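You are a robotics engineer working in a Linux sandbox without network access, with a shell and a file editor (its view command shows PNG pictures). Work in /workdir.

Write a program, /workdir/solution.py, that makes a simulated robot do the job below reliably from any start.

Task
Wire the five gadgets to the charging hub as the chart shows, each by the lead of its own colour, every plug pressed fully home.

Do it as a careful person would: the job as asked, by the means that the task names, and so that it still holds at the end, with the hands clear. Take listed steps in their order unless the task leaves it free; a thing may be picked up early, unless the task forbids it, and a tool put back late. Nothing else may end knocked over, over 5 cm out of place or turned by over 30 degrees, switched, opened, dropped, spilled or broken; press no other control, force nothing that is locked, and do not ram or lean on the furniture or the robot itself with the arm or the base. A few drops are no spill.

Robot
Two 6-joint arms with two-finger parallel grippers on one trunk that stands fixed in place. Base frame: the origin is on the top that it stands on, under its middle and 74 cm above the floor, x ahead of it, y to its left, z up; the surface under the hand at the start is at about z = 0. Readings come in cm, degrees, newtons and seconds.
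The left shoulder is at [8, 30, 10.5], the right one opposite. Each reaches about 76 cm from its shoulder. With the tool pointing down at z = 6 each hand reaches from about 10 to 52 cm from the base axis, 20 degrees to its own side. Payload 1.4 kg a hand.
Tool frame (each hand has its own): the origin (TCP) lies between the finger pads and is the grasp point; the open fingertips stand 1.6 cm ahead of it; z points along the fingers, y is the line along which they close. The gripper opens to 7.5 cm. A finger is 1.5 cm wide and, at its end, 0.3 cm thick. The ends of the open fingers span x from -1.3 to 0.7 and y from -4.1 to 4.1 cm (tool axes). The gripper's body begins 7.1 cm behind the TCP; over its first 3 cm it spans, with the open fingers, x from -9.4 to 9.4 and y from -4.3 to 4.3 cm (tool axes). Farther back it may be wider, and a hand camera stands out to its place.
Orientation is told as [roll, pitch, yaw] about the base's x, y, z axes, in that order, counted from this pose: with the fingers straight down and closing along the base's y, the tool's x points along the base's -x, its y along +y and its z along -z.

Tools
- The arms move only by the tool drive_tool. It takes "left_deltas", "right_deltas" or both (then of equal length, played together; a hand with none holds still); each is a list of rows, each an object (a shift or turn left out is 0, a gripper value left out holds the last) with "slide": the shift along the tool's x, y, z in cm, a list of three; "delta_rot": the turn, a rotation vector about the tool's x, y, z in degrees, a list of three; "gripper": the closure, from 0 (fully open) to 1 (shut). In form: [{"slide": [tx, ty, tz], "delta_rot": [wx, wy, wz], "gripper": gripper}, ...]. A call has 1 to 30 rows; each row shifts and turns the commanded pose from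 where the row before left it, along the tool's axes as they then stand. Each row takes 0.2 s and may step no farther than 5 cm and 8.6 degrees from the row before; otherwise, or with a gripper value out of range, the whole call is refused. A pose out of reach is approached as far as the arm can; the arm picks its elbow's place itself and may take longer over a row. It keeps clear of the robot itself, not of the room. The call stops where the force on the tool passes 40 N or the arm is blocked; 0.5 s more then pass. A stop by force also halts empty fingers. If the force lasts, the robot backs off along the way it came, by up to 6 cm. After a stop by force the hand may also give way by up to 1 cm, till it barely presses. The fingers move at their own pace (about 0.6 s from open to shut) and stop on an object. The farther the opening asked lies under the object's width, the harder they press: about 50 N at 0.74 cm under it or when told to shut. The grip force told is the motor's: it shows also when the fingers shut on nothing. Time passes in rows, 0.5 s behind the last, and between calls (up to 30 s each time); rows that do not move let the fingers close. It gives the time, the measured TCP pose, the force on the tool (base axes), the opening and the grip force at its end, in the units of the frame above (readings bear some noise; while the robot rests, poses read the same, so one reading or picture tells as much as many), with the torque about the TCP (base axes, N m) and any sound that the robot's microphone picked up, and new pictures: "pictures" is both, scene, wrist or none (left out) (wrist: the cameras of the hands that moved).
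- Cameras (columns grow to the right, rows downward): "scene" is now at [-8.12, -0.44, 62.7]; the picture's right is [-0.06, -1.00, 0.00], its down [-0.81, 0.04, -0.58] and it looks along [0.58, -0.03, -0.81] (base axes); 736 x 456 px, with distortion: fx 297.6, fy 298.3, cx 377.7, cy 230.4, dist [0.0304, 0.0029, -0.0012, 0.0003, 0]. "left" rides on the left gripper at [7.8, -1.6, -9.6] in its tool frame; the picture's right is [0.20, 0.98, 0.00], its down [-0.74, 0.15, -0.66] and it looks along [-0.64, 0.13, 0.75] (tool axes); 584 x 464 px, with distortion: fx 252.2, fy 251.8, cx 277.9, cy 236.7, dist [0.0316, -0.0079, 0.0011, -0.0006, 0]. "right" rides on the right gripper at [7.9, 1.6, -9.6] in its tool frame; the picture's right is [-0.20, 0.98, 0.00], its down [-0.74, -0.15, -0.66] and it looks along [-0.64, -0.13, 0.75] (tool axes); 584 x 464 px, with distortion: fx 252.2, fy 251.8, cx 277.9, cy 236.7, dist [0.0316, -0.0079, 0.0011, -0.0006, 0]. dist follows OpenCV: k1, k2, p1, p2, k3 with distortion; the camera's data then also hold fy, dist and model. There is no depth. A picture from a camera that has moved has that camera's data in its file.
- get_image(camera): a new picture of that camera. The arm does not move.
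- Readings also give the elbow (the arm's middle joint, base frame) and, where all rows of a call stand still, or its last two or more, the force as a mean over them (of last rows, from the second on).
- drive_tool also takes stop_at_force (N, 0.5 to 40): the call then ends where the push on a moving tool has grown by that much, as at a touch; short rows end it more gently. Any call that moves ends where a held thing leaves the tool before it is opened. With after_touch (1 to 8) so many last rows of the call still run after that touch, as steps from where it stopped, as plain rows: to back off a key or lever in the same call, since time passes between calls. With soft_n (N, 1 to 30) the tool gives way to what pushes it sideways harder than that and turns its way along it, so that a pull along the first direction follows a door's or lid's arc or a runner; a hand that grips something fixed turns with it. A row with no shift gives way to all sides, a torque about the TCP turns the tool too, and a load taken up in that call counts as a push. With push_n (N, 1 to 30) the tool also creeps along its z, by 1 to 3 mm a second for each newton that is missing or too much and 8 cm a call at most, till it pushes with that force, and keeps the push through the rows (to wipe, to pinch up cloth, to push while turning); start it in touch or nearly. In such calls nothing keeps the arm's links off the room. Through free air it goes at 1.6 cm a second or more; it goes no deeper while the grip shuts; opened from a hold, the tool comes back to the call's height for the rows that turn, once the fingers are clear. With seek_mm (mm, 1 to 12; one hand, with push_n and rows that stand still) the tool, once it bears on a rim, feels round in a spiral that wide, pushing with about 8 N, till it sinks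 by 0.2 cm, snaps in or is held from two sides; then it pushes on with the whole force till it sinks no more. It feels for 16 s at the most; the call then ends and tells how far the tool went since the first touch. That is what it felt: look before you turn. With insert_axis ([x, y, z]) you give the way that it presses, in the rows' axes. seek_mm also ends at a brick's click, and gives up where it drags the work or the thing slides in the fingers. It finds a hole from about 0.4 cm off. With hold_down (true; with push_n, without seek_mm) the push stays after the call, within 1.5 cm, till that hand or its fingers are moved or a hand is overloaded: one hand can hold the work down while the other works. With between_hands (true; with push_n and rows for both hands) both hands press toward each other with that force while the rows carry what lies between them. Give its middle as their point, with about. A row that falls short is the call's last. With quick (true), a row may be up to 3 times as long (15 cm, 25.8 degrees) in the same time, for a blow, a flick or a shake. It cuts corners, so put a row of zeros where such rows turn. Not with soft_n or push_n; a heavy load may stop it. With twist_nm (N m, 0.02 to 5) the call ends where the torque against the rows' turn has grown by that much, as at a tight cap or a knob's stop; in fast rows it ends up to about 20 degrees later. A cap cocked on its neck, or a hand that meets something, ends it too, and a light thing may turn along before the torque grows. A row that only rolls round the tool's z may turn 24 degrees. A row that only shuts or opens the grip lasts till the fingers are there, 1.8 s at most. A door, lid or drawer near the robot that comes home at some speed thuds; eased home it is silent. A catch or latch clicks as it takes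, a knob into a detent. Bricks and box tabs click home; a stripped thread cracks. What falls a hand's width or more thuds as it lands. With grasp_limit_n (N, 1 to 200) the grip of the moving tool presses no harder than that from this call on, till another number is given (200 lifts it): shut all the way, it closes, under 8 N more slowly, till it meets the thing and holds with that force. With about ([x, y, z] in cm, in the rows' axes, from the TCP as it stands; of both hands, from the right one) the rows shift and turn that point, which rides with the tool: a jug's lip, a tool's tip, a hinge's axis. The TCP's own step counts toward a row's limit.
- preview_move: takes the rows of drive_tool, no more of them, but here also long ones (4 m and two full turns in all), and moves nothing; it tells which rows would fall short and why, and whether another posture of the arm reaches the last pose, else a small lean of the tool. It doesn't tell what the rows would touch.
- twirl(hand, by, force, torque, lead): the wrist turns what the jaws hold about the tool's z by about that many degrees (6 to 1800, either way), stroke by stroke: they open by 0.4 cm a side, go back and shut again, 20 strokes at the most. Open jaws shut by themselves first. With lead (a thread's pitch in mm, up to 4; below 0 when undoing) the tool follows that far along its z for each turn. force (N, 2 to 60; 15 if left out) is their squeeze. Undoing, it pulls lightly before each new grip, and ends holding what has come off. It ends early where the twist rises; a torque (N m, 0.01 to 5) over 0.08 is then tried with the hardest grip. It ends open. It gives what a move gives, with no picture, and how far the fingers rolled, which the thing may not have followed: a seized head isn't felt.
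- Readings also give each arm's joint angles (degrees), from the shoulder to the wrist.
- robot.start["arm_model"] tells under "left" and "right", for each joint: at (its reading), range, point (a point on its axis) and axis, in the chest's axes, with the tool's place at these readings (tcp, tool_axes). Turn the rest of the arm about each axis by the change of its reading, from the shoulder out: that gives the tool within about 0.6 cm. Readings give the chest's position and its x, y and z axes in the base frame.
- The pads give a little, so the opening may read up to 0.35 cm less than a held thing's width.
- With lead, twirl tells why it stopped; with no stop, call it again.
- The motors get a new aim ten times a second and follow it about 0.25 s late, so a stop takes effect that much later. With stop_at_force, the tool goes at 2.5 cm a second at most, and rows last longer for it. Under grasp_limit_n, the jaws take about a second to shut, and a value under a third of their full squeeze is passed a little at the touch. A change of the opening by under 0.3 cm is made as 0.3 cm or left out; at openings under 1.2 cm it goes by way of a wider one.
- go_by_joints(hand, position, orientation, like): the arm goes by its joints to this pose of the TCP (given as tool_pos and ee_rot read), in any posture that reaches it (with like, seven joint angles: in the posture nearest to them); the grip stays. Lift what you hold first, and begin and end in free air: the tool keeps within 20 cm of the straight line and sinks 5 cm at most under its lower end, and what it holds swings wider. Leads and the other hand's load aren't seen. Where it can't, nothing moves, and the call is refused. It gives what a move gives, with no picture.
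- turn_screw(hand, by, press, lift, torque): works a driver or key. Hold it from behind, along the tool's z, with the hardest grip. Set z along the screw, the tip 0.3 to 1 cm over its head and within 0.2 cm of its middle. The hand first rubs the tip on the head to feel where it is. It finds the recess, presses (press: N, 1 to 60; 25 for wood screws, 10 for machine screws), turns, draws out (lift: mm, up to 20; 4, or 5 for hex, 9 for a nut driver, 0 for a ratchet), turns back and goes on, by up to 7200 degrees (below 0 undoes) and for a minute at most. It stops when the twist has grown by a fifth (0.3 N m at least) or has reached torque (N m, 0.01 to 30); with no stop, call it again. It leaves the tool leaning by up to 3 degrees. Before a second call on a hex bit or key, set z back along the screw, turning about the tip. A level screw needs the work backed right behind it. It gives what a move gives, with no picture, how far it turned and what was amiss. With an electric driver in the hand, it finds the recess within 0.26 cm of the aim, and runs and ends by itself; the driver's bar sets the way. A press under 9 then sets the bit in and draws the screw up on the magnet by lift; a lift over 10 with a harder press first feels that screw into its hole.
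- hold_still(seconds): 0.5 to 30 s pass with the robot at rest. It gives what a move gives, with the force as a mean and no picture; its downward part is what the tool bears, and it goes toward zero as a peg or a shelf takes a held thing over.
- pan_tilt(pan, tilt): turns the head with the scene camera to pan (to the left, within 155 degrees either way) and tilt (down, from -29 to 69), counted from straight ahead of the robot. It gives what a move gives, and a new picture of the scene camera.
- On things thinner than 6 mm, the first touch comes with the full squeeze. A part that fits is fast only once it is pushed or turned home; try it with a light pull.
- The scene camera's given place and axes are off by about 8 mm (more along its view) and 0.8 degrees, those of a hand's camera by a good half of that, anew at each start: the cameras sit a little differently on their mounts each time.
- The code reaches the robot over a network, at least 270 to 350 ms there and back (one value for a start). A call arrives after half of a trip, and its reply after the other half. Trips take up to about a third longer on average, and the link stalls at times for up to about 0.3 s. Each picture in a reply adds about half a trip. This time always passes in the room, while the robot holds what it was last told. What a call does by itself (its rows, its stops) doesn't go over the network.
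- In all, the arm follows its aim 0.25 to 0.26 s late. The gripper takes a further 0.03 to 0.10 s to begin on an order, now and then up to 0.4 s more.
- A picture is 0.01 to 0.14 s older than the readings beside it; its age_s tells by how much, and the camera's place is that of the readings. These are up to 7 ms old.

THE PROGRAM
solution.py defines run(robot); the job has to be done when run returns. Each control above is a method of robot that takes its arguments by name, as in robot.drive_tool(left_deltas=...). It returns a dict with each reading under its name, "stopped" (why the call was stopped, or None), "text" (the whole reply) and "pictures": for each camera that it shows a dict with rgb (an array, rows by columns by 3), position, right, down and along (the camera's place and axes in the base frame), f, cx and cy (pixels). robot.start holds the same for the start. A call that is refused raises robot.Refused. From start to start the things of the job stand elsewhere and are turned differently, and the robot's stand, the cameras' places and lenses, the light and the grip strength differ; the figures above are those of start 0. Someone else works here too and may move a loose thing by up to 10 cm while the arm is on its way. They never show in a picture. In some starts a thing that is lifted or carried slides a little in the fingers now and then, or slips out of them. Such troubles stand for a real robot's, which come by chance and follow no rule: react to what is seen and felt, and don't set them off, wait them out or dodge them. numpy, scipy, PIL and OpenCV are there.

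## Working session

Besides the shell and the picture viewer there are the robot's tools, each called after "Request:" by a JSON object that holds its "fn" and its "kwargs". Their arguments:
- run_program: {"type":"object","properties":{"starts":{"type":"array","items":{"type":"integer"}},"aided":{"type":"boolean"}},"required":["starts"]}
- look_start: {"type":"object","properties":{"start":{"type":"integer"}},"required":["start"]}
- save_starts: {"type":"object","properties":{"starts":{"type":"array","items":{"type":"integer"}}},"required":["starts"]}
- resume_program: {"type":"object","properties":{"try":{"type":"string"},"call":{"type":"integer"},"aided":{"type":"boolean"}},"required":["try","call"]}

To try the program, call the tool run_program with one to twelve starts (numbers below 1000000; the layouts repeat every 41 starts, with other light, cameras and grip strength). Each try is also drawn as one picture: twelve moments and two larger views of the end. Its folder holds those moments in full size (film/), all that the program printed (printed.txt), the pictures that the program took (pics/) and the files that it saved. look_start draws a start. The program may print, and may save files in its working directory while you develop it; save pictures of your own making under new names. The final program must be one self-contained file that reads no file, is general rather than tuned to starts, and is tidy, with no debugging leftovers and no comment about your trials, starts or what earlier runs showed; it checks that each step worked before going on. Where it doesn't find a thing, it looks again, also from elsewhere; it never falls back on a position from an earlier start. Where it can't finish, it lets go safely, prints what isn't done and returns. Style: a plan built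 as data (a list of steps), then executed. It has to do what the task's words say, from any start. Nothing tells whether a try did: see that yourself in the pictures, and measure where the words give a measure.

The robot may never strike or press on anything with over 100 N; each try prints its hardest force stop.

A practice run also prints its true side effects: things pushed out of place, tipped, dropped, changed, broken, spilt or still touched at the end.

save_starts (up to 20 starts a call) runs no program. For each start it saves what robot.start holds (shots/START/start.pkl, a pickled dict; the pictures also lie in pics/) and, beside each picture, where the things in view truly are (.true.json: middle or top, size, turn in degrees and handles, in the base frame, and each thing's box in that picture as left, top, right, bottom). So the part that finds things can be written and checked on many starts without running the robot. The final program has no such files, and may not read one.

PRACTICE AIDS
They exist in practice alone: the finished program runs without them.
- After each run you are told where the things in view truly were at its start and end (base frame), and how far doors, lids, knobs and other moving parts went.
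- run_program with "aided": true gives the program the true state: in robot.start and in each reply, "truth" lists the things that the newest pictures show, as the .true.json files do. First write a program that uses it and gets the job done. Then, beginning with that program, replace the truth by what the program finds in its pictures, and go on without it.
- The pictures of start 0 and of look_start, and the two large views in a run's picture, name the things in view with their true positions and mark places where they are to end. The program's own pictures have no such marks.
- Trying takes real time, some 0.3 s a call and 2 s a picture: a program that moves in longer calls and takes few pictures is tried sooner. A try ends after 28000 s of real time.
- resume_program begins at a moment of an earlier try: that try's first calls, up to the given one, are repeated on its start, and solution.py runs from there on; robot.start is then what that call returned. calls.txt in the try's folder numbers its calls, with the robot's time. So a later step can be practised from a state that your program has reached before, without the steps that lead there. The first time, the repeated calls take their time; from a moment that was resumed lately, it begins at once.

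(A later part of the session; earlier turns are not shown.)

```bash
cd /workdir && cat parts/p6_station.py parts/p7_gadgets.py parts/p9_run.py
```

```text
# ---------------------------------------------------------------- the robot and what it knows

# Calibration poses: (swing from the hub's bearing, reach, height, heading against the swing, tilt).
TOUR = [(0, 26, 27, 0, 30), (-25, 32, 23, 35, 28), (0, 38, 23, 0, 22), (20, 33, 23, -35, 28), (10, 26, 20, -15, 35),
        (18, 24, 11, -45, 38), (0, 23, 9, 0, 42), (0, 23, 14, 0, 12), (-22, 24, 11, 45, 38), (-12, 28, 21, -15, 35),
        (8, 30, 31, 15, 48)]


class Station:
    def __init__(self, robot):
        self.robot, self.reply = robot, robot.start
        self.arms = [Arm(self, hand) for hand in SIDE]
        self.head = HeadModel()
        self.sounds = []
        self.hub, self.wall, self.ports = None, None, None
        self.gadgets = {}  # colour -> pose
        self.measured = set()  # the gadgets whose pose was read off their lettering
        self.plugged = set()  # (colour, end), where the end is "hub" or "gadget"
        self.identified = []  # (colour, end, place) of plugs that the fingers have told apart
        self.loose = {}  # colour -> end -> pose of the plugs that lie on the table
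        self.scene = None

    def call(self, name, **arguments):
        try:
            self.reply = getattr(self.robot, name)(**arguments)
        except self.robot.Refused as refusal:
            raise Trouble(f"the robot refused {name}: {refusal}") from refusal
        self.sounds += re.findall(r"snap|pop|thud", " ".join(re.findall(r"heard: (.*)", self.reply["text"])))
        return self.reply

    def other(self, arm):
        return self.arms[arm is self.arms[0]]

    def room(self, without=(), grow=0.0, **options):
        """The obstacles as they stand now, but for the gadgets of these colours."""
        rail = rail_x(self.hub)
        boxes = [(*self.hub, HUB.depth / 2 + grow, HUB.width / 2 + grow, HUB.height + grow),
                 (rail + 0.5, self.hub[1], 0, 0.5 + grow, 50, RAIL_HEIGHT + grow),
                 (rail + 29, self.hub[1], 0, 5, 150, 100)]
        boxes += [(rail + front + 10, self.hub[1] - 4, 0, 10 + grow, 23 + grow, top) for front, top in ((4, 14), (9, 24), (14, 42))]
        boxes += [(*pose, GADGETS[colour].depth / 2 + grow, GADGETS[colour].width / 2 + grow, GADGETS[colour].height + grow)
                  for colour, pose in self.gadgets.items() if colour not in without]
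        return Room(tuple(boxes), self.wall - grow, **options)

    def head_view(self, pan, tilt):
        picture = self.call("pan_tilt", pan=float(pan), tilt=float(tilt))["pictures"]["scene"]
        return View(picture, self.head.camera(picture))

    def pan_to_hub(self):
        return bearing([self.hub[0] - 4, self.hub[1] - 4])

    def fold_arms(self):
        """Lifts both hands straight out from between the things and parks them."""
        for arm in self.arms:
            arm.drive([arm.q + [0, -20, 5, 0, 0, 0], READY])
            arm.fold()

    def find_hub(self):
        for pan in (self.reply["head pan, tilt"][0], 15, 45, -15):
            view = self.head_view(pan, 55)
            shares = colour_shares(view, view.on_level(view.lens[:2, 2], 0)[0], 30)
            self.hub = find_body(view, evidence(shares, "dark"), HUB, (35, 60), (-25, 65))
            if self.hub is not None:
                self.wall = find_wall(view, shares, self.hub)
                return
        raise Trouble("the hub is nowhere to be seen")

    def read_chart(self):
        for swing, tilt in ((0, 30), (-12, 22), (12, 35)):
            view = self.head_view(self.pan_to_hub() + swing, tilt)
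            self.ports = read_chart(view, colour_shares(view, self.hub, 30), self.hub)
            if self.ports:
                return
        raise Trouble("the chart cannot be read")

    def look_round(self, swing=0, tilt=55):
        """A head view, the pixels that the robot hides in it, and its colours."""
        view = self.head_view(self.pan_to_hub() + swing, tilt)
        robot = [drum(4.5, 0, 25), *(solid for arm in self.arms for solid in arm.solids(arm.q, arm.opening))]
        return view, covered(view, robot, 1), colour_shares(view, self.hub - [15, 0, 0], 25)

    def survey(self):
        """Parks the arms and finds the gadgets with the head camera."""
        for arm in self.arms:
            arm.park(self.room())
        snap(self)  #DEV
        for swing, tilt in ((0, 55), (-20, 48), (20, 48)):
            self.scene = view, hidden, shares = self.look_round(swing, tilt)
            found = {colour: find_gadget(view, shares, colour, self.hub) for colour in GADGETS}
            if all(pose is not None for pose in found.values()):
                break
        self.gadgets.update({colour: pose for colour, pose in found.items() if pose is not None})
        self.measured = set()
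        for colour, pose in self.gadgets.items():
            nearer = [placed(solid, place) for other, place in self.gadgets.items() if place[0] < pose[0] - 4
                      for solid in GADGETS[other].solids]
            pose, fit = locate(view, hidden | covered(view, nearer), GADGETS[colour], pose)
            note("  gadget", colour, pose, round(fit, 2), self.gadgets[colour] - pose)  #DEV
            if fit > 0.45:
                self.gadgets[colour] = pose
                self.measured.add(colour)

    def calibrate(self):
        """Shows each hand's camera the scene from many postures and fits the arms' errors to the pictures."""
        self.survey()
        room = self.room(grow=2.5, floor=2.5)
        pictures = [self.head_view(self.pan_to_hub() + swing, tilt).picture for swing, tilt in ((-20, 57), (0, 35), (15, 55))]
        shots = [(self.head, picture, picture) for picture in pictures]
        for arm in self.arms:
            toward = np.clip(bearing(self.hub - arm_base(arm.hand)), -48, 48)
            for swing, reach, height, heading, tilt in TOUR:
                place = arm_base(arm.hand) * [1, 1, 0] + reach * along(toward + swing)
                goals = [arm.model.joints(place + (height + rise) * UP, aim(toward + swing + heading, tilt))
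                         for rise in (0, 5, 10)]
                goals = [q for q in goals if q is not None and room.clearance(arm, q, OPENING) > 1.5]
                if goals:
                    arm.travel(goals[0], room, look=True)
                    shots.append((arm.model, arm.q, arm.look()[0].picture))
            arm.park(room)
        agreeing = calibrate(shots)
        note("calibrated", agreeing, *(m.errors for m in (self.head, *(a.model for a in self.arms))))  #DEV
        for arm in self.arms:
            if sum(count > 40 for count, shot in zip(agreeing, shots) if shot[0] is arm.model) < 5:
                raise Trouble(f"too few pictures of the {arm.hand} hand agree")
        views = [View(picture, model.camera(at)) for model, at, picture in shots]
        looks = [(view, np.zeros(view.rgb.shape[:2], bool)) for view in views if view.position[2] > 22]
        shift, fit = face_shift(looks, HUB_TOP, self.hub, 6, 4)
        note("hub", self.hub + shift, shift, fit)  #DEV
        if fit < 0.25:
            raise Trouble("the hub's lettering cannot be made out")
        self.hub, self.wall = self.hub + shift, self.wall + shift[1]

    def socket(self, colour, end):
        """The body that takes this end of a lead, its pose, and the socket's place."""
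        if end == "hub":
            body, pose, offset = HUB, self.hub, PORT_OFFSETS[self.ports[colour]]
        else:
            body, pose, offset = GADGETS[colour], self.gadgets[colour], 0
        return body, pose, placed(np.array([-body.depth / 2, offset, SOCKET_HEIGHT]), pose)


# ---------------------------------------------------------------- standing the gadgets against the rail

# From the hub outward on either side: each gadget, and how far from the hub's middle it may stand.
ROWS = {1: (("blue", 20.0), ("red", 30.5)), -1: (("white", 21.0), ("yellow", 30.5), ("green", 40.5))}
# How each is taken: the height of the TCP, the thickness between the fingers, and whether from above.
HOLDS = {"red": (6.4, 6.0, True), "blue": (13.3, 0.7, True), "white": (8.9, 6.5, True),
         "yellow": (7.4, 6.2, False), "green": (7.4, 6.6, False)}
LIFT = 1.8
PUSH_TILT = 45
FINGER_FRONT = np.array([-1.3, 0, 1.6])
FINGER_END = np.array([-0.3, 0, 1.6])
FINGER_HEEL = np.array([0.7, 0, 1.6])


def slots(station):
    """A place at the rail for each gadget: within its lead's reach and as near as can be to where it stands."""
    places = {}
    for side, row in ROWS.items():
        edge = HUB.width / 2 + 1.2
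        for colour, farthest in row:
            body = GADGETS[colour]
            out = np.clip(side * (station.gadgets[colour][1] - station.hub[1]), edge + 0.7 + body.width / 2, farthest)
            places[colour] = np.array([rail_x(station.hub) - body.depth / 2, station.hub[1] + side * out, 0])
            edge = out + body.width / 2
    return places


def stands_at(pose, slot, leeway=1.0):
    return (abs(pose - slot) < leeway * np.array([0.4, 0.7, 2.5])).all()


def outline_points(body, pose, heights=(0, 5.8)):
    corners = body_hull(body, pose)[[0, 2, 6, 4]]
    return np.vstack([np.linspace(a, b, 5, endpoint=False) + z * UP
                      for a, b in zip(corners, np.roll(corners, -1, 0)) for z in heights])


def room_for(station, colour, pose):
    """The gap that a gadget would have to the other gadgets and the hub at this pose."""
    points = outline_points(GADGETS[colour], pose)
    room = station.room(without=[colour])
    return room.gaps(np.c_[points, np.zeros(len(points))], room.boxes[:1] + room.boxes[2:]).min()


def tool_at(pose, hold, rise=0.0):
    """The tool's pose for a hold, which is given in the frame of a thing at this pose."""
    return placed(hold[0], pose) + rise * UP, rz(pose[2]) @ hold[1]


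def drawn_back(pose, by):
    return pose[0] - by * pose[1][:, 2], pose[1]


def gadget_holds(colour):
    height, _, from_above = HOLDS[colour]
    if from_above:
        return [(height * UP - 0.015 * tilt * along(heading), aim(heading, tilt))
                for tilt in (0, 15, 30, 42) for heading in (90, -90)]
    return [(height * UP - along(heading), aim(heading, 65))
            for heading in (0, 15, -15, 30, -30, 45, -45, 60, -60, 75, -75, 90, -90)]


def plan_carry(station, colour, goal):
    """An arm and a hold with which a gadget can be carried to this pose, or None."""
    pose, body = station.gadgets[colour], GADGETS[colour]
    room = station.room(without=[colour])
    for hold, arm in itertools.product(gadget_holds(colour), station.arms):
        ends = [tool_at(place, hold) for place in (pose, goal)]
        if arm.reaches([drawn_back(end, by) for end in ends for by in (0, 3, 6, 9)], room, 0.3, OPENING):
            points = (outline_points(body, (0, 0, 0), (0, 5.8, min(body.height, 12))) - hold[0]) @ hold[1]
            loaded = replace(room, load=tuple(np.c_[points, np.zeros(len(points))]))
            path = arm.level_route(tool_at(pose, hold, LIFT), tool_at(goal, hold, LIFT), loaded, HOLDS[colour][1],
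                                   (0, RAIL_HEIGHT))
            if path:
                return arm, hold, path
    return None


def check_gadget(arm, colour, pose):
    """Makes sure with the hand's camera that a gadget still stands there; gives its place as seen."""
    view, hidden = arm.look()
    values = evidence(colour_shares(view, pose, 20), colour) * ~hidden
    outline, solids = Outline(view, values), GADGETS[colour].solids
    place, total = best_fit(lambda p: sum(outline.total(placed(solid, (*p, pose[2]))) for solid in solids), pose[:2], (0.7, 0.7))
    seen = (covered(view, [placed(solid, pose) for solid in solids]) & ~hidden).sum()
    note("check_gadget", colour, place - pose[:2], round(total / seen, 2))  #DEV
    if total < 0.3 * seen or distance(place, pose) > 2.0:
        raise Trouble(f"the {GADGETS[colour].name} is no longer where it was")
    return np.array([*place, pose[2]])


def carry_gadget(station, colour, goal, arm, hold, path):
    pose, thickness = station.gadgets[colour], HOLDS[colour][1]
    opening = min(OPENING, thickness + 3)
    taken = tool_at(pose, hold)
    arm.travel(arm.model.joints(*drawn_back(taken, 9)), station.room(), opening=opening, look=True)
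    seen = check_gadget(arm, colour, pose)
    if colour not in station.measured:
        across = taken[1][:, 1]
        taken = taken[0] + across * ((seen - pose) @ across), taken[1]
    arm.settle(*drawn_back(taken, 5), within=0.15)
    arm.move(*taken, step=1.0)
    arm.grip(0)
    if abs(arm.opening - thickness) > 0.7:
        raise Trouble(f"the {GADGETS[colour].name} was missed")
    middle = (5 * UP - hold[0]) @ hold[1]
    weight = 2.0
    for _ in range(3):
        arm.move(taken[0] + LIFT * UP, taken[1], push=(weight * UP, middle), step=1.0)
        weight = np.clip(arm.exerted(UP, middle), 0, 14)
        note("weight", weight, arm.pose[0] - taken[0])  #DEV
    arm.follow(path, push=(weight * UP, middle), step=1.5)
    if arm.opening < thickness - 0.8:
        raise Trouble(f"the {GADGETS[colour].name} has slipped")
    put = tool_at(goal, hold)
    arm.move(*put, push=(0 * UP, middle), step=0.6)
    arm.grip(opening)
    station.gadgets[colour] = goal
    arm.move(*drawn_back(put, 9), step=2.5)


def pushing_pose(x, y, rise=0.0):
    """The tool's pose with the front of its fingertips at this place."""
    axes = aim(0, PUSH_TILT)
    return np.array([x, y, 2.7 + rise]) - axes @ FINGER_FRONT, axes


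def plan_push(station, colour, slot):
    """An arm that can push a gadget straight back into its slot, and the x to begin at, or None."""
    pose, body = station.gadgets[colour], GADGETS[colour]
    if abs(pose[1] - slot[1]) > 0.7 or abs(pose[2]) > 18 or pose[0] > slot[0] + 1:
        return None
    if min(room_for(station, colour, place) for place in np.linspace(pose, slot, 6)) < -0.3:
        return None
    start, end = body_hull(body, pose)[:, 0].min() - 2, slot[0] - body.depth / 2
    poses = [pushing_pose(start - 1, slot[1], 5), *(pushing_pose(x, slot[1]) for x in np.linspace(start, end, 4))]
    for arm in sorted(station.arms, key=lambda arm: distance(arm_base(arm.hand), slot)):
        if arm.reaches(poses, station.room(without=[colour]), 0.1, 4.5):
            return arm, start
    return None


def push_gadget(station, colour, slot, arm, start):
    """Pushes a gadget with two fingertips till its back lies flat against the rail."""
    body = GADGETS[colour]
    above = pushing_pose(start - 1, slot[1], 5)
    arm.travel(arm.model.joints(*above), station.room(), opening=min(body.width - 2.6, 6.5), look=True)
    check_gadget(arm, colour, station.gadgets[colour])
    arm.move(*pushing_pose(start, slot[1]))
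    end = pushing_pose(slot[0] - body.depth / 2 + 0.5, slot[1])
    arm.move(*end, push=(0 * UP, FINGER_FRONT), step=0.8)
    arm.move(*end, push=(9 * along(0), FINGER_FRONT), still=2)
    note("pushed", arm.pose[0] - end[0], arm.exerted(along(0), FINGER_FRONT))  #DEV
    station.gadgets[colour] = slot
    arm.follow(arm.straight(pushing_pose(slot[0] - body.depth / 2 - 4, slot[1], 1))
               + [arm.model.joints(*pushing_pose(slot[0] - body.depth / 2 - 5, slot[1], 4))])


def move_one_gadget(station, places):
    """Does the simplest move that brings a gadget nearer to its slot.  Gives False if there is none."""
    waiting = [colour for colour in places if not stands_at(station.gadgets[colour], places[colour])]
    for colour in waiting:
        plan = plan_push(station, colour, places[colour])
        if plan:
            note("PUSH", colour, station.gadgets[colour], places[colour], plan[0].hand)  #DEV
            push_gadget(station, colour, places[colour], *plan)
            return True
    goals = [(colour, places[colour] - [gap, 0, 0]) for gap in (1.0, 4.0) for colour in waiting]
    goals += [(colour, places[colour] - [gap, 0, 0]) for gap in (11.0, 15.0) for colour in waiting]
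    for colour, goal in goals:
        pose = station.gadgets[colour]
        if room_for(station, colour, goal) > 0.2 and (abs(pose[1] - goal[1]) > 0.7 or abs(pose[2]) > 18 or pose[0] > goal[0] + 5):
            plan = plan_carry(station, colour, goal)
            if plan:
                note("CARRY", colour, pose, goal, plan[0].hand, plan[1][0], plan[1][1][:, 2], len(plan[2]))  #DEV
                carry_gadget(station, colour, goal, *plan)
                return True
    return False


def stand_gadgets(station):
    """Stands every gadget square against the rail, so that the rail takes the push of its plug."""
    for _ in range(4):
        station.survey()
        if len(station.gadgets) < len(GADGETS):
            raise Trouble("a gadget is nowhere to be seen")
        places = slots(station)
        note("slots", places)  #DEV
        if all(stands_at(station.gadgets[colour], place) for colour, place in places.items()):
            return
        for _ in range(12):
            if not move_one_gadget(station, places):
                break
    raise Trouble("the gadgets do not stand against the rail")


# ---------------------------------------------------------------- the plan

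@dataclass(frozen=True)
class Step:
    title: str
    action: object
    arguments: tuple = ()


def let_go(station):
    """Sets down whatever a hand holds and lifts the hand clear."""
    room = station.room(floor=-5)
    for arm in (arm for arm in station.arms if not arm.parked):
        position, axes = arm.pose
        if station.reply[arm.hand + "_gripper_force"] > 5:
            with contextlib.suppress(Trouble):
                arm.move(position * [1, 1, 0] + arm.rest_height * UP, axes, step=1.0)
        arm.grip(min(arm.opening + 1.6, OPENING))
        position, axes = arm.pose
        margin = min(0, room.clearance(arm, arm.q, arm.opening)) - 0.1
        for goal in ((position + 7 * UP, axes), drawn_back((position, axes), 9), (position - [6, 0, -2], axes)):
            path = arm.straight(goal)
            if arm.is_clear(path, room, margin):
                with contextlib.suppress(Trouble):
                    arm.follow(path, step=2.0)
                    break


def wiring_plan(station):
    """Leads whose plugs lie free come first, and of those the ones nearest to the sockets.

    Each lead is a springy hairpin.  Taking the plug on the sockets' side first opens it; the other would flip it over.
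    """
    survey_plugs(station)

    def rank(colour):
        poses = station.loose[colour].values()
        return (sum(crowding(station, colour, pose, BY_HANDLE) > CROWDED for pose in poses) + 2 - len(poses),
                -max((pose[0] for pose in poses), default=0))

    plan = []
    for colour in sorted(GADGETS, key=rank):
        for end in sorted(ENDS[::-1], key=lambda end: -station.loose[colour].get(end, [0])[0]):
            target = f"port {station.ports[colour]}" if end == "hub" else f"the {GADGETS[colour].name}"
            plan.append(Step(f"plug the {colour} lead into {target}", connect, (colour, end)))
    return plan


def execute(station, plan, rounds):
    """Runs the steps; one that fails is tried again after the others.  Gives those that stay undone."""
    for _ in range(rounds):
        failed = []
        for step in plan:
            try:
                note("STEP", step.title)  #DEV
                step.action(station, *step.arguments)
            except Trouble as trouble:
                note("TROUBLE", trouble)  #DEV
                let_go(station)
                failed.append(step)
        plan = failed
    return plan


def finish(station):
    execute(station, [Step("stand the gadgets against the rail", stand_gadgets)], 2)
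    for step in execute(station, wiring_plan(station), 2):
        print("Not done:", step.title)
    station.survey()


def run(robot):
    station = Station(robot)
    station.fold_arms()
    station.find_hub()
    station.read_chart()
    station.calibrate()
    finish(station)
```

```bash
cd /workdir && cat parts/p8_plugs.py
```

```text
# ---------------------------------------------------------------- plugging in

ENDS = ("hub", "gadget")
PLUG_TILT = 42
HOVER = 6.5
CARRY = 3.5
STAND_OFF = 6.5
LOOK_RISE = 5.5  # from this far above its socket, the face shows below the fingers
BY_HANDLE, BY_CORD = 1.35, 4.9  # how far behind the front of its handle a plug is taken
FIRM_TILT = 55  # a flatter hand presses harder for the same load on the wrist
FEEL = 2.5
CROWDED = 0.35
WRIST_LAG = 27.0  # the robot takes an arm for blocked when a joint lags much more than this
SEARCH = ((0, 0), (0, 0), (0, -0.3), (0, 0.3), (0.3, 0), (-0.3, 0), (0, -0.6), (0, 0.6), (0, 0))


def other_end(end):
    return ENDS[end == ENDS[0]]


def plug_shape(colour, end):
    return PLUGS["wide" if end == "hub" else GADGETS[colour].socket]


def plug_hold(heading=0, tilt=PLUG_TILT, lean=0, back=BY_HANDLE):
    """The tool's pose in a lying plug's frame, with the fingertips on the table on either side of it."""
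    axes = rx(lean) @ aim(heading, tilt)
    return -back * along(0) - 0.75 * along(heading) + 0.012 * abs(lean) * UP - axes @ FINGER_HEEL, axes


def plugs_in(station):
    return [station.socket(*plug)[2] + block(-4.0, 0, 2.0, -0.7, 0.7) for plug in station.plugged]


def fixed_solids(station, colour=None):
    """The hub, the gadgets and the plugs that are in.  Feet before which a plug of this colour shows are left out."""
    things = [("white", HUB, station.hub), *((name, GADGETS[name], pose) for name, pose in station.gadgets.items())]
    return [np.maximum(body_hull(body, pose), [-np.inf, -np.inf, 1.6 if colour and name in unlike(colour) else 0])
            for name, body, pose in things] + plugs_in(station)


def free_plugs(station, colour, scene):
    """The poses of a lead's loose plugs in a head view, by their ends."""
    view, hidden, shares = scene
    ends = [end for end in ENDS if (colour, end) not in station.plugged]
    if not ends:
        return {}
    found = find_plugs(view, shares, colour, plug_shape(colour, ends[-1]), hidden | covered(view, fixed_solids(station, colour), 1),
                       (0, rail_x(station.hub)), (station.hub[1] - 52, station.wall), 0.2, 5)
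    note("  plugs", colour, [(s.pose.round(1).tolist(), round(float(s.quality), 2), round(float(s.breadth), 2)) for s in found])  #DEV
    found = [sighting for sighting in found if sighting.quality > 0.35][:len(ends)]
    found.sort(key=lambda sighting: -sighting.breadth)
    if len(found) < len(ends):
        ends = ends[::-1] if found and found[0].breadth < 1.5 else ends
    for known_colour, known_end, place in station.identified:
        for sighting, end in zip(found, ends):
            if known_colour == colour and distance(sighting.pose, place) < 1.5 and end != known_end:
                ends = ends[::-1]
                break
    return {end: sighting.pose for end, sighting in zip(ends, found)}


def unlike(colour):
    """The colours that cannot be taken for this one: the rim of a blue thing on wood looks white."""
    return set(TINTS) - ({"blue", "white"} if colour in ("blue", "white") else {colour})


def clutter(station, colours, points):
    """How much of these colours, or of the robot, shows at rows of points on the table."""
    view, hidden, shares = station.scene
    things = np.max([hidden.astype(np.float32), *(shares[colour + " cord"] for colour in colours)], 0)
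    return ramp(view.sample(points + 0.3 * UP, things, outside=1).max(-1), 0.3, 0.7)


def crowding(station, colour, pose, back):
    """How much lies where the fingers would come down to take a plug this far behind its front."""
    view, _, shares = station.scene
    things = covered(view, fixed_solids(station), 1)
    half = 1.0 if back == BY_HANDLE else 0.3

    def most(colours, ys):
        grid = plane_grid(placed(np.array([-back, 0, 0.3]), pose), along(pose[2]), along(pose[2] + 90),
                          np.linspace(-1.0, 0.8, 7), np.r_[ys, -ys])
        return np.sort(view.sample(grid, np.max([shares[name] for name in colours], 0) * ~things), None)[-2]

    return max(0.6 * most([name + " cord" for name in unlike(colour)], np.linspace(0, half + 0.7, 6)),
               most(TINTS, half + np.array([0.65, 0.85])))


def facing(socket, heading, held, gap, across=0.0, rise=0.0):
    """The tool's pose that holds the front of a plug's handle this far before a socket."""
    axes = rz(heading) @ held[1].T
    return socket + rz(heading) @ [-gap, across, rise] - axes @ held[0], axes


def held_as_planned(shape, tilt=PLUG_TILT):
    place, axes = plug_hold(0, tilt)
    return (shape.height / 2 * UP - place) @ axes, axes.T


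def viewpoint(socket, heading, held):
    """A pose before a socket with the plug's nose down, so that the hand's camera sees it against the table."""
    return facing(socket, heading, (held[0], held[1] @ ry(-18)), STAND_OFF, 0, 0.5)


def can_take(arm, pose, hold, room, slack=0):
    return arm.reaches([tool_at(pose + [0, 0, twist], hold, rise) for twist in {-slack, slack} for rise in (0, HOVER)],
                       room, 0.2, 3.0)


def arms_for_socket(station, colour, end):
    _, pose, socket = station.socket(colour, end)
    held = held_as_planned(plug_shape(colour, end))
    poses = [facing(socket, pose[2], held, gap, 0, rise) for gap, rise in ((0.5, 0), (STAND_OFF, 0), (STAND_OFF, LOOK_RISE))]
    return [arm for arm in sorted(station.arms, key=lambda arm: distance(arm_base(arm.hand), socket))
            if arm.reaches(poses + [viewpoint(socket, pose[2], held)], station.room(), -0.3, 2.0)]


def look_closely(station, arm, colour, shape, pose):
    """Checks with the hand's camera that a plug still lies there, and gives its pose more exactly."""
    view, hidden = arm.look()
    middle = placed(np.array([-BY_HANDLE, 0, 0]), pose)
    shares = colour_shares(view, middle, 14)
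    found = find_plugs(view, shares, colour, shape, hidden | covered(view, fixed_solids(station, colour)),
                       (middle[0] - 4.5, middle[0] + 4.5), (middle[1] - 4.5, middle[1] + 4.5), 0.1, 3)
    note("close look", pose, [(np.round(s.pose - pose, 2).tolist(), round(float(s.quality), 2), round(float(s.breadth), 2)) for s in found])  #DEV
    for sighting in found:
        if sighting.quality > 0.3 and distance(sighting.middle, middle) < 1.5 and abs(wrap(sighting.pose[2] - pose[2])) < 25:
            # The hand's slanting view is sure across its line of sight; along it, the head's steep one is better.
            sight_line = along(bearing(middle - view.position))
            return sighting.pose - 0.75 * np.clip((sighting.pose - pose) @ sight_line, -0.8, 0.8) * sight_line
    handle = covered(view, [placed(plug_solids(shape)[0], pose)]) & ~hidden
    note("  colour there", handle.sum(), shares[colour][handle].mean() if handle.any() else None)  #DEV
    if handle.sum() > 50 and shares[colour][handle].mean() < 0.2:
        raise Trouble(f"the {colour} plug is no longer where it was")
    return pose


def take_plug(station, arm, colour, end, pose, hold):
    """Looks at a lying plug from close by and grips it."""
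    shape = plug_shape(colour, end)
    arm.travel(arm.model.joints(*tool_at(pose, hold, HOVER)), station.room(), opening=shape.width + 1.5, look=True)
    pose = look_closely(station, arm, colour, shape, pose)
    arm.settle(*tool_at(pose, hold, 1.6), within=0.12, step=2.0)
    arm.move(*tool_at(pose, hold, -0.25), push=(0 * UP, FINGER_HEEL), step=0.7)
    if abs(hold[1][2, 1]) > 0.05:  # a leaning hand stands on one finger and has to sink as it closes
        arm.move(*tool_at(pose, hold, -0.6), push=(0 * UP, FINGER_HEEL), opening=shape.width + 0.4, still=3)
    note("down", arm.pose[0] - tool_at(pose, hold)[0], arm.force)  #DEV
    arm.grip(0)
    note("width", arm.opening, shape.width)  #DEV


def holds_flat(station, arm, colour, end, pose):
    """Whether the fingers have closed on the two edges of this plug's handle.  They also tell the two ends apart."""
    other = other_end(end)
    misfit = {name: abs(arm.opening + 0.1 - plug_shape(colour, name).width) for name in ENDS}
    if misfit[other] < 0.12 and (colour, other) not in station.plugged:
        station.identified.append((colour, other, pose))
        raise Trouble(f"this is the {colour} plug for the {other}")
    return misfit[end] < 0.2


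def relay_grips(station, colour, pose):
    """The arms and holds with which a lying plug can be taken, the handiest first."""
    room = station.room(floor=-5)
    backs = sorted((BY_HANDLE, BY_CORD), key=lambda back: max(crowding(station, colour, pose, back), CROWDED) + 0.02 * back)
    for back, lean in itertools.product(backs, (0, 9, -9, 17, -17)):
        for tilt, heading, arm in itertools.product((PLUG_TILT, 20, 0) if back == BY_HANDLE else (0, 20), (0, 180), station.arms):
            hold = plug_hold(heading, tilt, lean, back)
            if can_take(arm, pose, hold, room, 3):
                yield arm, hold


def relay_goals(station, colour, end, pose):
    """Poses on the way to its socket at which a plug may be laid down, the best first."""
    socket, other = station.socket(colour, end)[2], other_end(end)
    goals = np.array(list(itertools.product(np.arange(station.hub[0] - 12, 11, -3), pose[1] + np.arange(-36, 37, 3),
                                            np.arange(-75, 76, 15))))
    beside = np.array([(x, y, 0) for x in np.arange(-3.6, 1, 0.6) for y in np.arange(-1.8, 1.9, 0.6)])
    cost = (0.6 * np.hypot(*(goals - pose).T[:2]) + 0.6 * np.hypot(*(goals - socket).T[:2]) + 0.08 * abs(goals[:, 2])
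            + 0.04 * abs(wrap(goals[:, 2] - pose[2]))
            + 30 * clutter(station, set(TINTS) - {colour}, np.array([placed(beside, goal) for goal in goals])))
    if (colour, other) in station.plugged:
        cost += 3 * np.maximum(np.hypot(*(goals - station.socket(colour, other)[2]).T[:2]) - 0.75 * GADGETS[colour].lead, 0)
    elif other in station.loose[colour]:
        cost += 4 * np.maximum(6 - np.hypot(*(goals - station.loose[colour][other]).T[:2]), 0)
    return goals[np.argsort(cost)]


def plan_relay(station, colour, end, pose, grips):
    """A way to lay a plug where an arm that reaches its socket can take it from behind."""
    room, takers = station.room(floor=-5), arms_for_socket(station, colour, end)
    for goal in relay_goals(station, colour, end, pose)[:600]:
        sprung = goal + [0, 0, 0.3 * wrap(pose[2] - goal[2])]  # the springy lead turns its plug part of the way back
        behind = goal - 5 * along(goal[2])
        if any(can_take(arm, sprung, plug_hold(), room, 18) for arm in takers):
            for arm, hold in grips:
                if can_take(arm, goal, hold, room) and can_take(arm, behind, hold, room):
                    if arm.level_route(tool_at(pose, hold, CARRY), tool_at(behind, hold, 2), room, 2.0, (0,)):
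                        return arm, hold, behind, goal
    raise Trouble(f"no arm can bring the {colour} plug within reach")


def carry_plug(station, arm, goal):
    position, axes = arm.pose
    lifted = position + max(CARRY + 1.7 - position[2], 0) * UP, axes
    path = arm.level_route(lifted, goal, station.room(), arm.opening, (0, 4))
    if path is None:
        raise Trouble(f"the {arm.hand} arm has no low way for the plug")
    arm.follow((arm.straight(lifted) or []) + path, step=2.5, look=True)


def lay_down(station, colour, end, arm, hold, behind, goal):
    """Carries a gripped plug to its goal, coming from behind so that the lead lies straight."""
    carry_plug(station, arm, tool_at(behind, hold, 2))
    arm.move(*tool_at(goal, hold, 1.2), step=1.5)
    arm.move(*tool_at(goal, hold, 0.1), step=1.0)
    arm.grip(plug_shape(colour, end).width + 1.5)
    arm.move(*tool_at(goal, hold, HOVER), step=2.0)


def relay(station, colour, end, pose):
    """Lays a plug down anew, clear of other things and pointing toward the sockets."""
    grips = list(itertools.islice(relay_grips(station, colour, pose), 8))
    if not grips:
        return slide_plug(station, colour, end, pose)
    arm, hold, behind, goal = plan_relay(station, colour, end, pose, grips)
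    note("RELAY", colour, end, pose, goal, arm.hand, hold[0], hold[1][:, 2])  #DEV
    take_plug(station, arm, colour, end, pose, hold)
    lay_down(station, colour, end, arm, hold, behind, goal)


def slide_plug(station, colour, end, pose):
    """Draws a plug that lies too near to something to be gripped into the open, with the shut fingertips on its handle."""
    shape, room = plug_shape(colour, end), station.room(floor=-5)
    top = placed(np.array([-BY_HANDLE, 0, shape.height]), pose)
    for heading, roll, arm in itertools.product((0, 30, -30, 60, -60, 90, -90), (90, -90), station.arms):
        axes = aim(heading, 30) @ rz(roll)
        start, way = top - axes @ FINGER_END, -7 * along(heading)
        if arm.reaches([(start + shift, axes) for shift in (0, HOVER * UP + 0.2 * way, way, HOVER * UP + way)], room, -0.3, 0):
            note("SLIDE", colour, end, pose, heading, roll, arm.hand)  #DEV
            arm.travel(arm.model.joints(start + HOVER * UP + 0.2 * way, axes), room, opening=0)
            arm.settle(start + UP, axes, within=0.12, step=2.0)
            arm.move(start, axes, push=(-4 * UP, FINGER_END), step=0.6)
            note("on top", arm.pose[0] - start, arm.force)  #DEV
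            arm.move(start + way, axes, push=(-4 * UP, FINGER_END), step=0.7)
            note("slid", arm.pose[0] - start, arm.force)  #DEV
            arm.move(start + way + HOVER * UP, axes, step=2.0)
            return
    raise Trouble(f"no hand can get at the {colour} plug")


class Fitting:
    """A plug in the hand before its socket."""

    def __init__(self, station, arm, colour, end):
        self.station, self.arm, self.colour = station, arm, colour
        self.shape = plug_shape(colour, end)
        self.body, self.pose, self.socket = station.socket(colour, end)
        self.heading = self.pose[2]
        self.held = held_as_planned(self.shape, tilt_of(arm.pose[1]))
        self.bias = np.zeros(2)  # by how much the tip comes to rest beside its aim
        self.snaps = station.sounds.count("snap")

    @property
    def plug(self):
        position, axes = self.arm.pose
        return position + axes @ self.held[0], axes @ self.held[1]

    @property
    def tip(self):
        """Where the metal tip is from the socket's mouth: inward, to the left and up."""
        place, axes = self.plug
        return (place + self.shape.tip * axes[:, 0] - self.socket) @ rz(self.heading)

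    @property
    def snapped(self):
        return self.station.sounds.count("snap") > self.snaps

    def tool(self, depth, offset=(0, 0)):
        return facing(self.socket, self.heading, self.held, self.shape.tip - depth, *offset)

    def command(self, depth, offset, force):
        """The joint command that puts the tip there and pushes straight inward with this force."""
        q = self.arm.model.joints(*self.tool(depth, offset - self.bias))
        if q is None:
            raise Trouble(f"the {self.arm.hand} arm cannot reach the socket")
        return q + self.arm.middle_lead + self.arm.model.lead_for_force(q, force * along(self.heading), self.held[0])

    def check_grip(self):
        if abs(self.arm.opening + 0.1 - self.shape.width) > 0.25:
            raise Trouble(f"the {self.colour} plug has slipped")

    def see_plug(self):
        self.check_grip()
        view, _ = self.arm.look()
        place, fit = find_held(view, colour_shares(view, self.socket - [10, 0, 0], 12), self.colour, self.shape, self.plug)
        if fit < 0.35:
            raise Trouble(f"the {self.colour} plug sits askew in the fingers")
        position, axes = self.arm.pose
        self.held = (place - position) @ axes, self.held[1]

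    def see_socket(self, within):
        """Corrects the socket's place by the lettering round it; False if that is not seen so near its supposed place."""
        view, hidden = self.arm.look()
        place, axes = self.plug
        plugs = [place + block(-3.6, 0, self.shape.width, -0.6, 0.6) @ axes.T, *plugs_in(self.station)]
        shift, fit = find_face(view, hidden | covered(view, plugs, 1), self.body, self.pose)
        note("face", shift, round(float(fit), 2), self.tip)  #DEV
        if fit < 0.45 or np.hypot(*shift[1:]) > within:
            return False
        self.pose, self.socket = self.pose + shift * [1, 1, 0], self.socket + shift * [1, 1, 0]
        self.socket[2] = SOCKET_HEIGHT + shift[2]
        return True

    def touch(self):
        """Sets the tip on the face just above the socket, which tells how deep the plug sits in the fingers."""
        self.arm.move(*self.tool(-1.5), step=1.5, look=True)
        self.see_socket(0.5)
        self.arm.move(*self.tool(-0.4, (0, 0.45)), step=0.8)
        self.arm.drive([self.command(0, np.array([0, 0.45]), FEEL)], step=0.5)
        for _ in range(3):
            if self.arm.exerted(along(self.heading), self.held[0]) > 0.6 * FEEL:
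                break
            self.arm.drive([self.command(self.tip[0] + 0.2, np.array([0, 0.45]), FEEL)], step=0.5)
        self.arm.drive([self.command(self.tip[0], np.array([0, 0.55]), FEEL)], step=0.5, look=True)
        self.see_socket(0.4)
        note("touch", self.tip, self.arm.force)  #DEV
        if abs(self.tip[0]) > 1.3:
            raise Trouble(f"the {self.colour} plug does not meet the {self.body.name} where it should")
        self.held = self.held[0] - self.tip[0] * self.held[1][:, 0], self.held[1]

    def find_mouth(self):
        """Rubs the tip over the face in shrinking circles till it sinks in or no longer follows the circles' centre."""
        last_aim, last_tip = np.zeros(2), np.full(2, np.inf)
        for centre in np.array(SEARCH, float):
            circles = [centre + radius * along(60 * k)[:2] for k, radius in enumerate(np.linspace(0.9, 0.25, 24))]
            self.arm.drive([self.command(0, offset, FEEL) for offset in (*circles, centre)], step=0)
            note("spiral", centre, self.bias, self.tip, self.arm.force)  #DEV
            caught = distance(centre - self.bias, last_aim) > 0.25 and distance(self.tip[1:], last_tip) < 0.08
            if self.tip[0] > 0.1 or caught:
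                return
            last_aim, last_tip = centre - self.bias, self.tip[1:]
            self.bias += 0.8 * (self.tip[1:] - centre)

    def press(self):
        """Presses harder and harder, with a wiggle against jamming, till the plug snaps home."""
        per_newton = abs(self.arm.model.lead_for_force(self.arm.q, along(self.heading), self.held[0])).max()
        hardest = min((WRIST_LAG - 1) / per_newton, 28)
        centre, last = 0.5 * self.tip[1:], FEEL
        for force in (11, 17, hardest, hardest):
            depth = self.tip[0] + 0.02 * (force - last) + 0.1
            self.arm.drive([self.command(depth, centre + 0.5 * along(60 * k)[:2], min(last + 1.5 * k, force))
                            for k in range(12)] + [self.command(depth, centre, force)], step=0)
            note("press", round(force, 1), self.tip, self.arm.force, self.snapped)  #DEV
            last = force
            if self.snapped:
                break
        self.arm.drive([self.command(self.tip[0] - 0.025 * last, centre, FEEL)], step=2.0)
        note("eased", self.tip, self.arm.force)  #DEV

    def regrip(self):
        """Takes a plug that sticks in its socket anew, with a flatter hand and more of the fingers on it."""
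        depth, offset = self.tip[0], self.tip[1:]
        self.arm.drive([self.command(depth, offset + self.bias, 0)], opening=self.shape.width + 0.8, still=2)
        axes = aim(0, FIRM_TILT)
        self.held = (np.array([1.75, 0, 0.9]) + axes @ FINGER_HEEL) @ axes, axes.T
        self.arm.settle(*self.tool(depth, offset), within=0.12, step=1.0)
        self.arm.grip(0)
        self.check_grip()

    def release(self):
        self.arm.drive([self.command(self.tip[0], self.tip[1:] + self.bias, 0)], opening=self.shape.width + 1.2, still=3)
        position, axes = self.arm.pose
        lifted = position + 3 * UP - 0.5 * along(self.heading), axes
        self.arm.follow(self.arm.straight(lifted) + self.arm.straight((position + 7 * UP - 4 * along(self.heading), axes), lifted),
                        step=1.5)


def insert(station, arm, colour, end):
    fitting = Fitting(station, arm, colour, end)
    carry_plug(station, arm, fitting.tool(fitting.shape.tip - STAND_OFF, (0, LOOK_RISE)))
    if not fitting.see_socket(1.4):
        raise Trouble(f"the {fitting.body.name} is no longer where it was")
    arm.move(*viewpoint(fitting.socket, fitting.heading, fitting.held), step=2.0, look=True)
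    fitting.see_plug()
    fitting.touch()
    fitting.find_mouth()
    fitting.press()
    if not fitting.snapped and fitting.tip[0] > 0.2:
        fitting.regrip()
        fitting.press()
    if not fitting.snapped:
        arm.drive([fitting.command(0, fitting.tip[1:], -12 if fitting.tip[0] > 0.2 else 0), fitting.command(-2, np.zeros(2), 0)], step=1.5)
        arm.move(*fitting.tool(-STAND_OFF), step=1.5)
        raise Trouble(f"the {colour} plug does not go into the {fitting.body.name}")
    station.plugged.add((colour, end))
    fitting.release()


def survey_plugs(station):
    station.survey()
    station.loose = {colour: free_plugs(station, colour, station.scene) for colour in GADGETS}


def connect(station, colour, end):
    """Plugs one end of a lead into its socket."""
    for _ in range(5):
        survey_plugs(station)
        astray = end == "gadget" and not stands_at(station.gadgets[colour], slots(station)[colour], 1.5)
        if astray or not arms_for_socket(station, colour, end):
            stand_gadgets(station)
            survey_plugs(station)
        pose = station.loose[colour].get(end)
        if pose is None:
            raise Trouble(f"the {colour} plug for the {end} is nowhere to be seen")
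        takers = [arm for arm in arms_for_socket(station, colour, end)
                  if can_take(arm, pose, plug_hold(), station.room(floor=-5), 4)]
        crowded = [crowding(station, colour, pose, back) > CROWDED for back in (BY_HANDLE, BY_CORD)]
        note("crowding", [round(float(crowding(station, colour, pose, back)), 2) for back in (BY_HANDLE, BY_CORD)])  #DEV
        if not takers or crowded == [True, False]:
            relay(station, colour, end, pose)
            continue
        note("TAKE", colour, end, pose, takers[0].hand)  #DEV
        take_plug(station, takers[0], colour, end, pose, plug_hold())
        if holds_flat(station, takers[0], colour, end, pose):
            return insert(station, takers[0], colour, end)
        if takers[0].opening < 0.5:
            raise Trouble(f"the fingers missed the {colour} plug")
        lay_down(station, colour, end, *plan_relay(station, colour, end, pose, [(takers[0], plug_hold())]))
    raise Trouble(f"the {colour} plug does not stay where it is laid")
```

```bash
cd /workdir && cat build.py ed.py res.sh lg.py dbg.py lay.py lay2.py t_reach.py; ls parts runs; cat devhead.py
```

```text
import glob,sys,re
src=''.join(open(f).read() for f in sorted(glob.glob('/workdir/parts/p*.py')))
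clean=''.join(l for l in src.splitlines(True) if not l.rstrip().endswith('#DEV'))
open('/workdir/final.py','w').write(clean.rstrip()+'\n')
dev=src+'\n'+open('/workdir/devhead.py').read()
open('/workdir/prog.py','w').write(dev)
if len(sys.argv)>1:
    extra=open(sys.argv[1]).read() if sys.argv[1].endswith('.py') else ''
    open('/workdir/solution.py','w').write(clean.rstrip()+'\n' if sys.argv[1]=='final' else dev+'\n'+extra+'\n_run=run\ndef run(robot):\n    try: _run(Recorder(robot))\n    except Exception as e:\n        import traceback; note(traceback.format_exc()); print("CRASH", repr(e)[:150])\n')
def sub(f,a,b,cnt=1):
    f=f if '/' in f else __import__('glob').glob(f'/workdir/parts/{f}*.py')[0]
    s=open(f).read(); assert a in s,(f,a); open(f,'w').write(s.replace(a,b,cnt))
def between(f,a,b,new):
    f=f if '/' in f else __import__('glob').glob(f'/workdir/parts/{f}*.py')[0]
    s=open(f).read(); i=s.index(a); j=s.index(b,i) if b else len(s); open(f,'w').write(s[:i]+new+s[j:])
#!/bin/bash
# res.sh run call [code]: solution.py that goes on from a saved state
cat > /workdir/x.py <<EOT
def run(robot):
    station = resumed(robot, '/workdir/runs/$1/state$2.pkl')
    ${3:-finish(station)}
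EOT
cd /workdir && python3 build.py x.py && python3 -c "import prog"
import sys,re,glob
"lg.py run [from to]: without numbers only the events; with numbers every line of these calls"
r=sorted(glob.glob('/workdir/runs/'+sys.argv[1]))[-1]; n=0; t=''
ev=len(sys.argv)<3 or sys.argv[-1]=='e'
lo,hi=(int(sys.argv[2]),int(sys.argv[3])) if len(sys.argv)>3 else (0,1e9)
for l in open(r+'/log.txt'):
    l=re.sub(r"(, )?'[^']*stops so far[^']*'",'',l).replace('## []','')
    m=re.match(r'#(\d+) t=(\S+)',l)
    if m: n=int(m[1]); t=m[2] if m[2]!='None' else t
    if not lo<=n<=hi: continue
    if not ev:
        if not (m and len(l.split())==2): print(n,re.sub(r'array|np.float64| +(?= )','',l.rstrip())[:200])
    elif not (m and '##' not in l) and not re.match(r'[lr] \d|  |SNAP |down|slots',l): print(n,re.sub(r'array|np.float64| +(?= )','',l.rstrip())[:170])
from prog import *; from ds import *; from mont import mont
import glob,os
np.set_printoptions(precision=2,suppress=True,linewidth=200)
class Replay:
    "station at a given call of a recorded run"
    def __init__(s,run):
        s.run=sorted(glob.glob('/workdir/runs/'+run))[-1]; s.C=calls(s.run)
        s.snaps=sorted(int(re.findall(r'state(\d+)',f)[0]) for f in glob.glob(s.run+'/state*.pkl'))
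        first=[int(m[1]) for l in open(s.run+'/log.txt') if (m:=re.match(r'#(\d+) ',l))][0]; s.off=first-1
    def reply(s,n):
        r={}
        for c in s.C[:n-s.off+1]: r.update(c[2]); r['pictures']=c[2].get('pictures')
        return r
    def at(s,n):
        class R: start=s.reply(n); Refused=Exception
        k=max(x for x in s.snaps if x<=n); return resumed(R,f'{s.run}/state{k}.pkl')
    def pics(s): return [(i+s.off,c) for i,x in enumerate(s.C) for c in (x[2].get('pictures') or {}) if i]
    def img(s,n):
        (c,p),=s.C[n-s.off][2]['pictures'].items(); im=p['rgb'][...,::-1]
        return np.ascontiguousarray(im if c=='scene' else im[::-1,::-1])
    def look(s,n):
        st=s.at(n); (c,p),=st.reply['pictures'].items()
        if c=='scene': return st,None,View(p,st.head.camera(p)),None
        arm=st.arms[c=='right']; return (st,arm,*arm.look())
def gray(x): return np.dstack([np.clip(x*255,0,255).astype(np.uint8)]*3)
def flip(x): return np.ascontiguousarray(x[::-1,::-1])
import json,glob,numpy as np
def truth(k):
    T={}
    for f in glob.glob(f'/workdir/shots/{k if k!=29 else 70}/pics/*.true.json'):
        J=json.load(open(f))
        for t in J['things']: T[t['name']]=t
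    return T
if __name__=='__main__':
  for k in range(41):
    T=truth(k); hub=[t for n,t in T.items() if 'hub' in n]
    hy=hub[0]['centre'][1] if hub else float('nan'); hx=hub[0]['centre'][0] if hub else float('nan')
    s=f'{k:2d} hub {hx:4.1f},{hy:5.1f} '
    for c in ('blue','white','red','yellow','green'):
        p=T.get(c+' small plug'); w=T.get(c+' wide plug')
        s+=f' {c[0]}:'+(f"{p['centre'][0]:3.0f},{p['centre'][1]-hy:4.0f},{p['yaw']+90:4.0f}"+('' if not w or w['centre'][0]<p['centre'][0] else '!') if p else (f"w{w['centre'][0]:2.0f},{w['centre'][1]-hy:4.0f},{w['yaw']+90:4.0f}" if w else ' '*13))
    print(s)
  print(sorted(T))
from prog import *; from lay import truth; import pickle
out={}
for k in range(41):
    s=pickle.load(open(f'shots/{k if k!=29 else 70}/start.pkl','rb')); v=View(s['pictures']['scene'])
    sh=colour_shares(v,v.on_level(v.lens[:2,2],0)[0],30)
    st=Station(type('R',(),{'start':s}))
    hid=covered(v,[x for a in st.arms for x in a.solids(a.q,7.5)],2)
    hub=find_body(v,evidence(sh,'dark')*~hid,HUB,(42,54),(-25,65))
    T=truth(k); out[k]=hub
    hy=hub[1] if hub is not None else np.nan
    t=f'{k:2d} hub {hy:5.1f} '
    for c in ('blue','white','red','yellow','green'):
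        p=T.get(c+' small plug')
        t+=f' {c[0]}:'+(f"{p['centre'][0]:3.0f},{p['centre'][1]-hy:4.0f},{p['yaw']+90:4.0f}" if p else ' '*13)
    print(t)
pickle.dump(out,open('hubs.pkl','wb'))
from dbg import *; from lay import truth; import pickle,time
H=pickle.load(open('hubs.pkl','rb'))
R=Replay('014_start0'); st=R.at(85)
for a in st.arms: a.model.errors*=0
import prog
prog.crowding=lambda *a:0; prog.clutter=lambda s,c,p:np.zeros(len(p))
for k in range(41):
    T=truth(k)
    hy=H[k][1] if H[k] is not None else np.mean([T[c+' small plug']['centre'][1]-d for c,d in (('white',-1),('blue',25),('green',-15),('yellow',-19))])
    st.hub=np.array([47.3,hy,0]); st.wall=hy+50
    st.gadgets={c:np.array([51.2-GADGETS[c].depth/2,hy+y,0]) for c,y in (('blue',17),('red',29),('white',-17),('yellow',-28),('green',-39))}
    st.loose={c:{} for c in GADGETS}
    for c in GADGETS:
        for e,n in (('hub','wide'),('gadget','small')):
            t=T.get(f'{c} {n} plug')
            if t: st.loose[c][e]=np.r_[(np.array(t['centre'])+1.35*along(t['yaw']+90))[:2],t['yaw']+90]
    out=[]
    for c in GADGETS:
        for e in ENDS[::-1]:
            A=arms_for_socket(st,c,e)
            if not A: out.append(f'{c}/{e}:NOARM'); continue
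            pose=st.loose[c].get(e)
            if pose is None: continue
            if any(can_take(a,pose,plug_hold(),st.room(floor=-5),4) for a in A): out.append('.'); continue
            g=list(itertools.islice(relay_grips(st,c,pose),8))
            if not g: out.append(f'{c}/{e}:nogrip{pose.round()}'); continue
            try: plan_relay(st,c,e,pose,g); out.append('r')
            except Trouble: out.append(f'{c}/{e}:NORELAY{pose.round()}')
    print(k,round(hy),' '.join(out),flush=True)
parts:
p0_head.py
p1_kin.py
p2_view.py
p3_things.py
p4_faces.py
p5_motion.py
p6_station.py
p7_gadgets.py
p8_plugs.py
p9_run.py

runs:
004_start0
005_start0
005_start21
005_start3
006_start0
006_start21
006_start6
007_start0
008_start0
009_start0
010_start41
010_start42
010_start43
010_start44
010_start45
010_start46
010_start47
010_start48
010_start49
010_start50
010_start51
010_start52
011_start53
011_start54
011_start55
011_start56
011_start59
011_start60
011_start63
011_start66
012_start0
012_start43
012_start54
012_start55
012_start56
012_start59
013_start0
014_start0
015_start0
016_start0
017_start0
018_start0
019_start0
import pickle as _pickle, time as _time
_log = None
def note(*a):
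    global _log
    if _log is None: _log = open('log.txt', 'w')
    np.set_printoptions(precision=2, suppress=True, linewidth=200)
    print(*a, file=_log, flush=True)
class Recorder:
    def __init__(s, robot):
        s._r = robot; s.start = robot.start; s.Refused = robot.Refused; s.n = 0; s.f = open('calls.pkl', 'wb'); _pickle.dump(('start', {}, s.start), s.f)
    def __getattr__(s, name):
        def f(**k):
            r = getattr(s._r, name)(**k); s.n += 1; _pickle.dump((name, k, r), s.f); s.f.flush()
            t = [l for l in r['text'].split('\n') if not l.startswith(('left_', 'right_', 'chest', 'head', 't:', 'left joints', 'right joints', 'taken')) and 'stops so far' not in l]
            note(f'#{s.n} t={r.get("t")}', name if name != 'drive_tool' else '', *list(r.get('pictures') or {}), *(['##', t] if t else []))
            return r
        return f
_PLAIN = ('hub', 'wall', 'ports', 'gadgets', 'measured', 'plugged', 'sounds', 'identified')
def snap(st):
    if not isinstance(st.robot, Recorder): return
    d = {k: getattr(st, k) for k in _PLAIN if hasattr(st, k)}; d['head'] = st.head.errors
    d['arms'] = [dict(errors=a.model.errors, mount=a.model.mount, told=a.told, lead=a.lead, parked=a.parked) for a in st.arms]
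    _pickle.dump(d, open(f'state{st.robot.n}.pkl', 'wb')); note('SNAP', st.robot.n)
def restore(st, path):
    d = _pickle.load(open(path, 'rb'))
    for k in _PLAIN:
        if k in d: setattr(st, k, d[k])
    st.head.errors = d['head']
    for a, e in zip(st.arms, d['arms']):
        a.model.errors, a.model.mount, a.told, a.lead, a.parked = e['errors'], e['mount'], e['told'], e['lead'], e['parked']
    if isinstance(st.robot, Recorder): st.robot.n = int(re.findall(r'state(\d+)', path)[0])
    return st
def resumed(robot, path):
    st = Station.__new__(Station); s0 = robot.start
    first = _pickle.load(open('/workdir/runs/011_start54/calls.pkl', 'rb'))[2]
    class R: start = dict(s0, pictures=first['pictures'])
    Station.__init__(st, R); st.robot = robot; st.reply = s0
    return restore(st, path)
```

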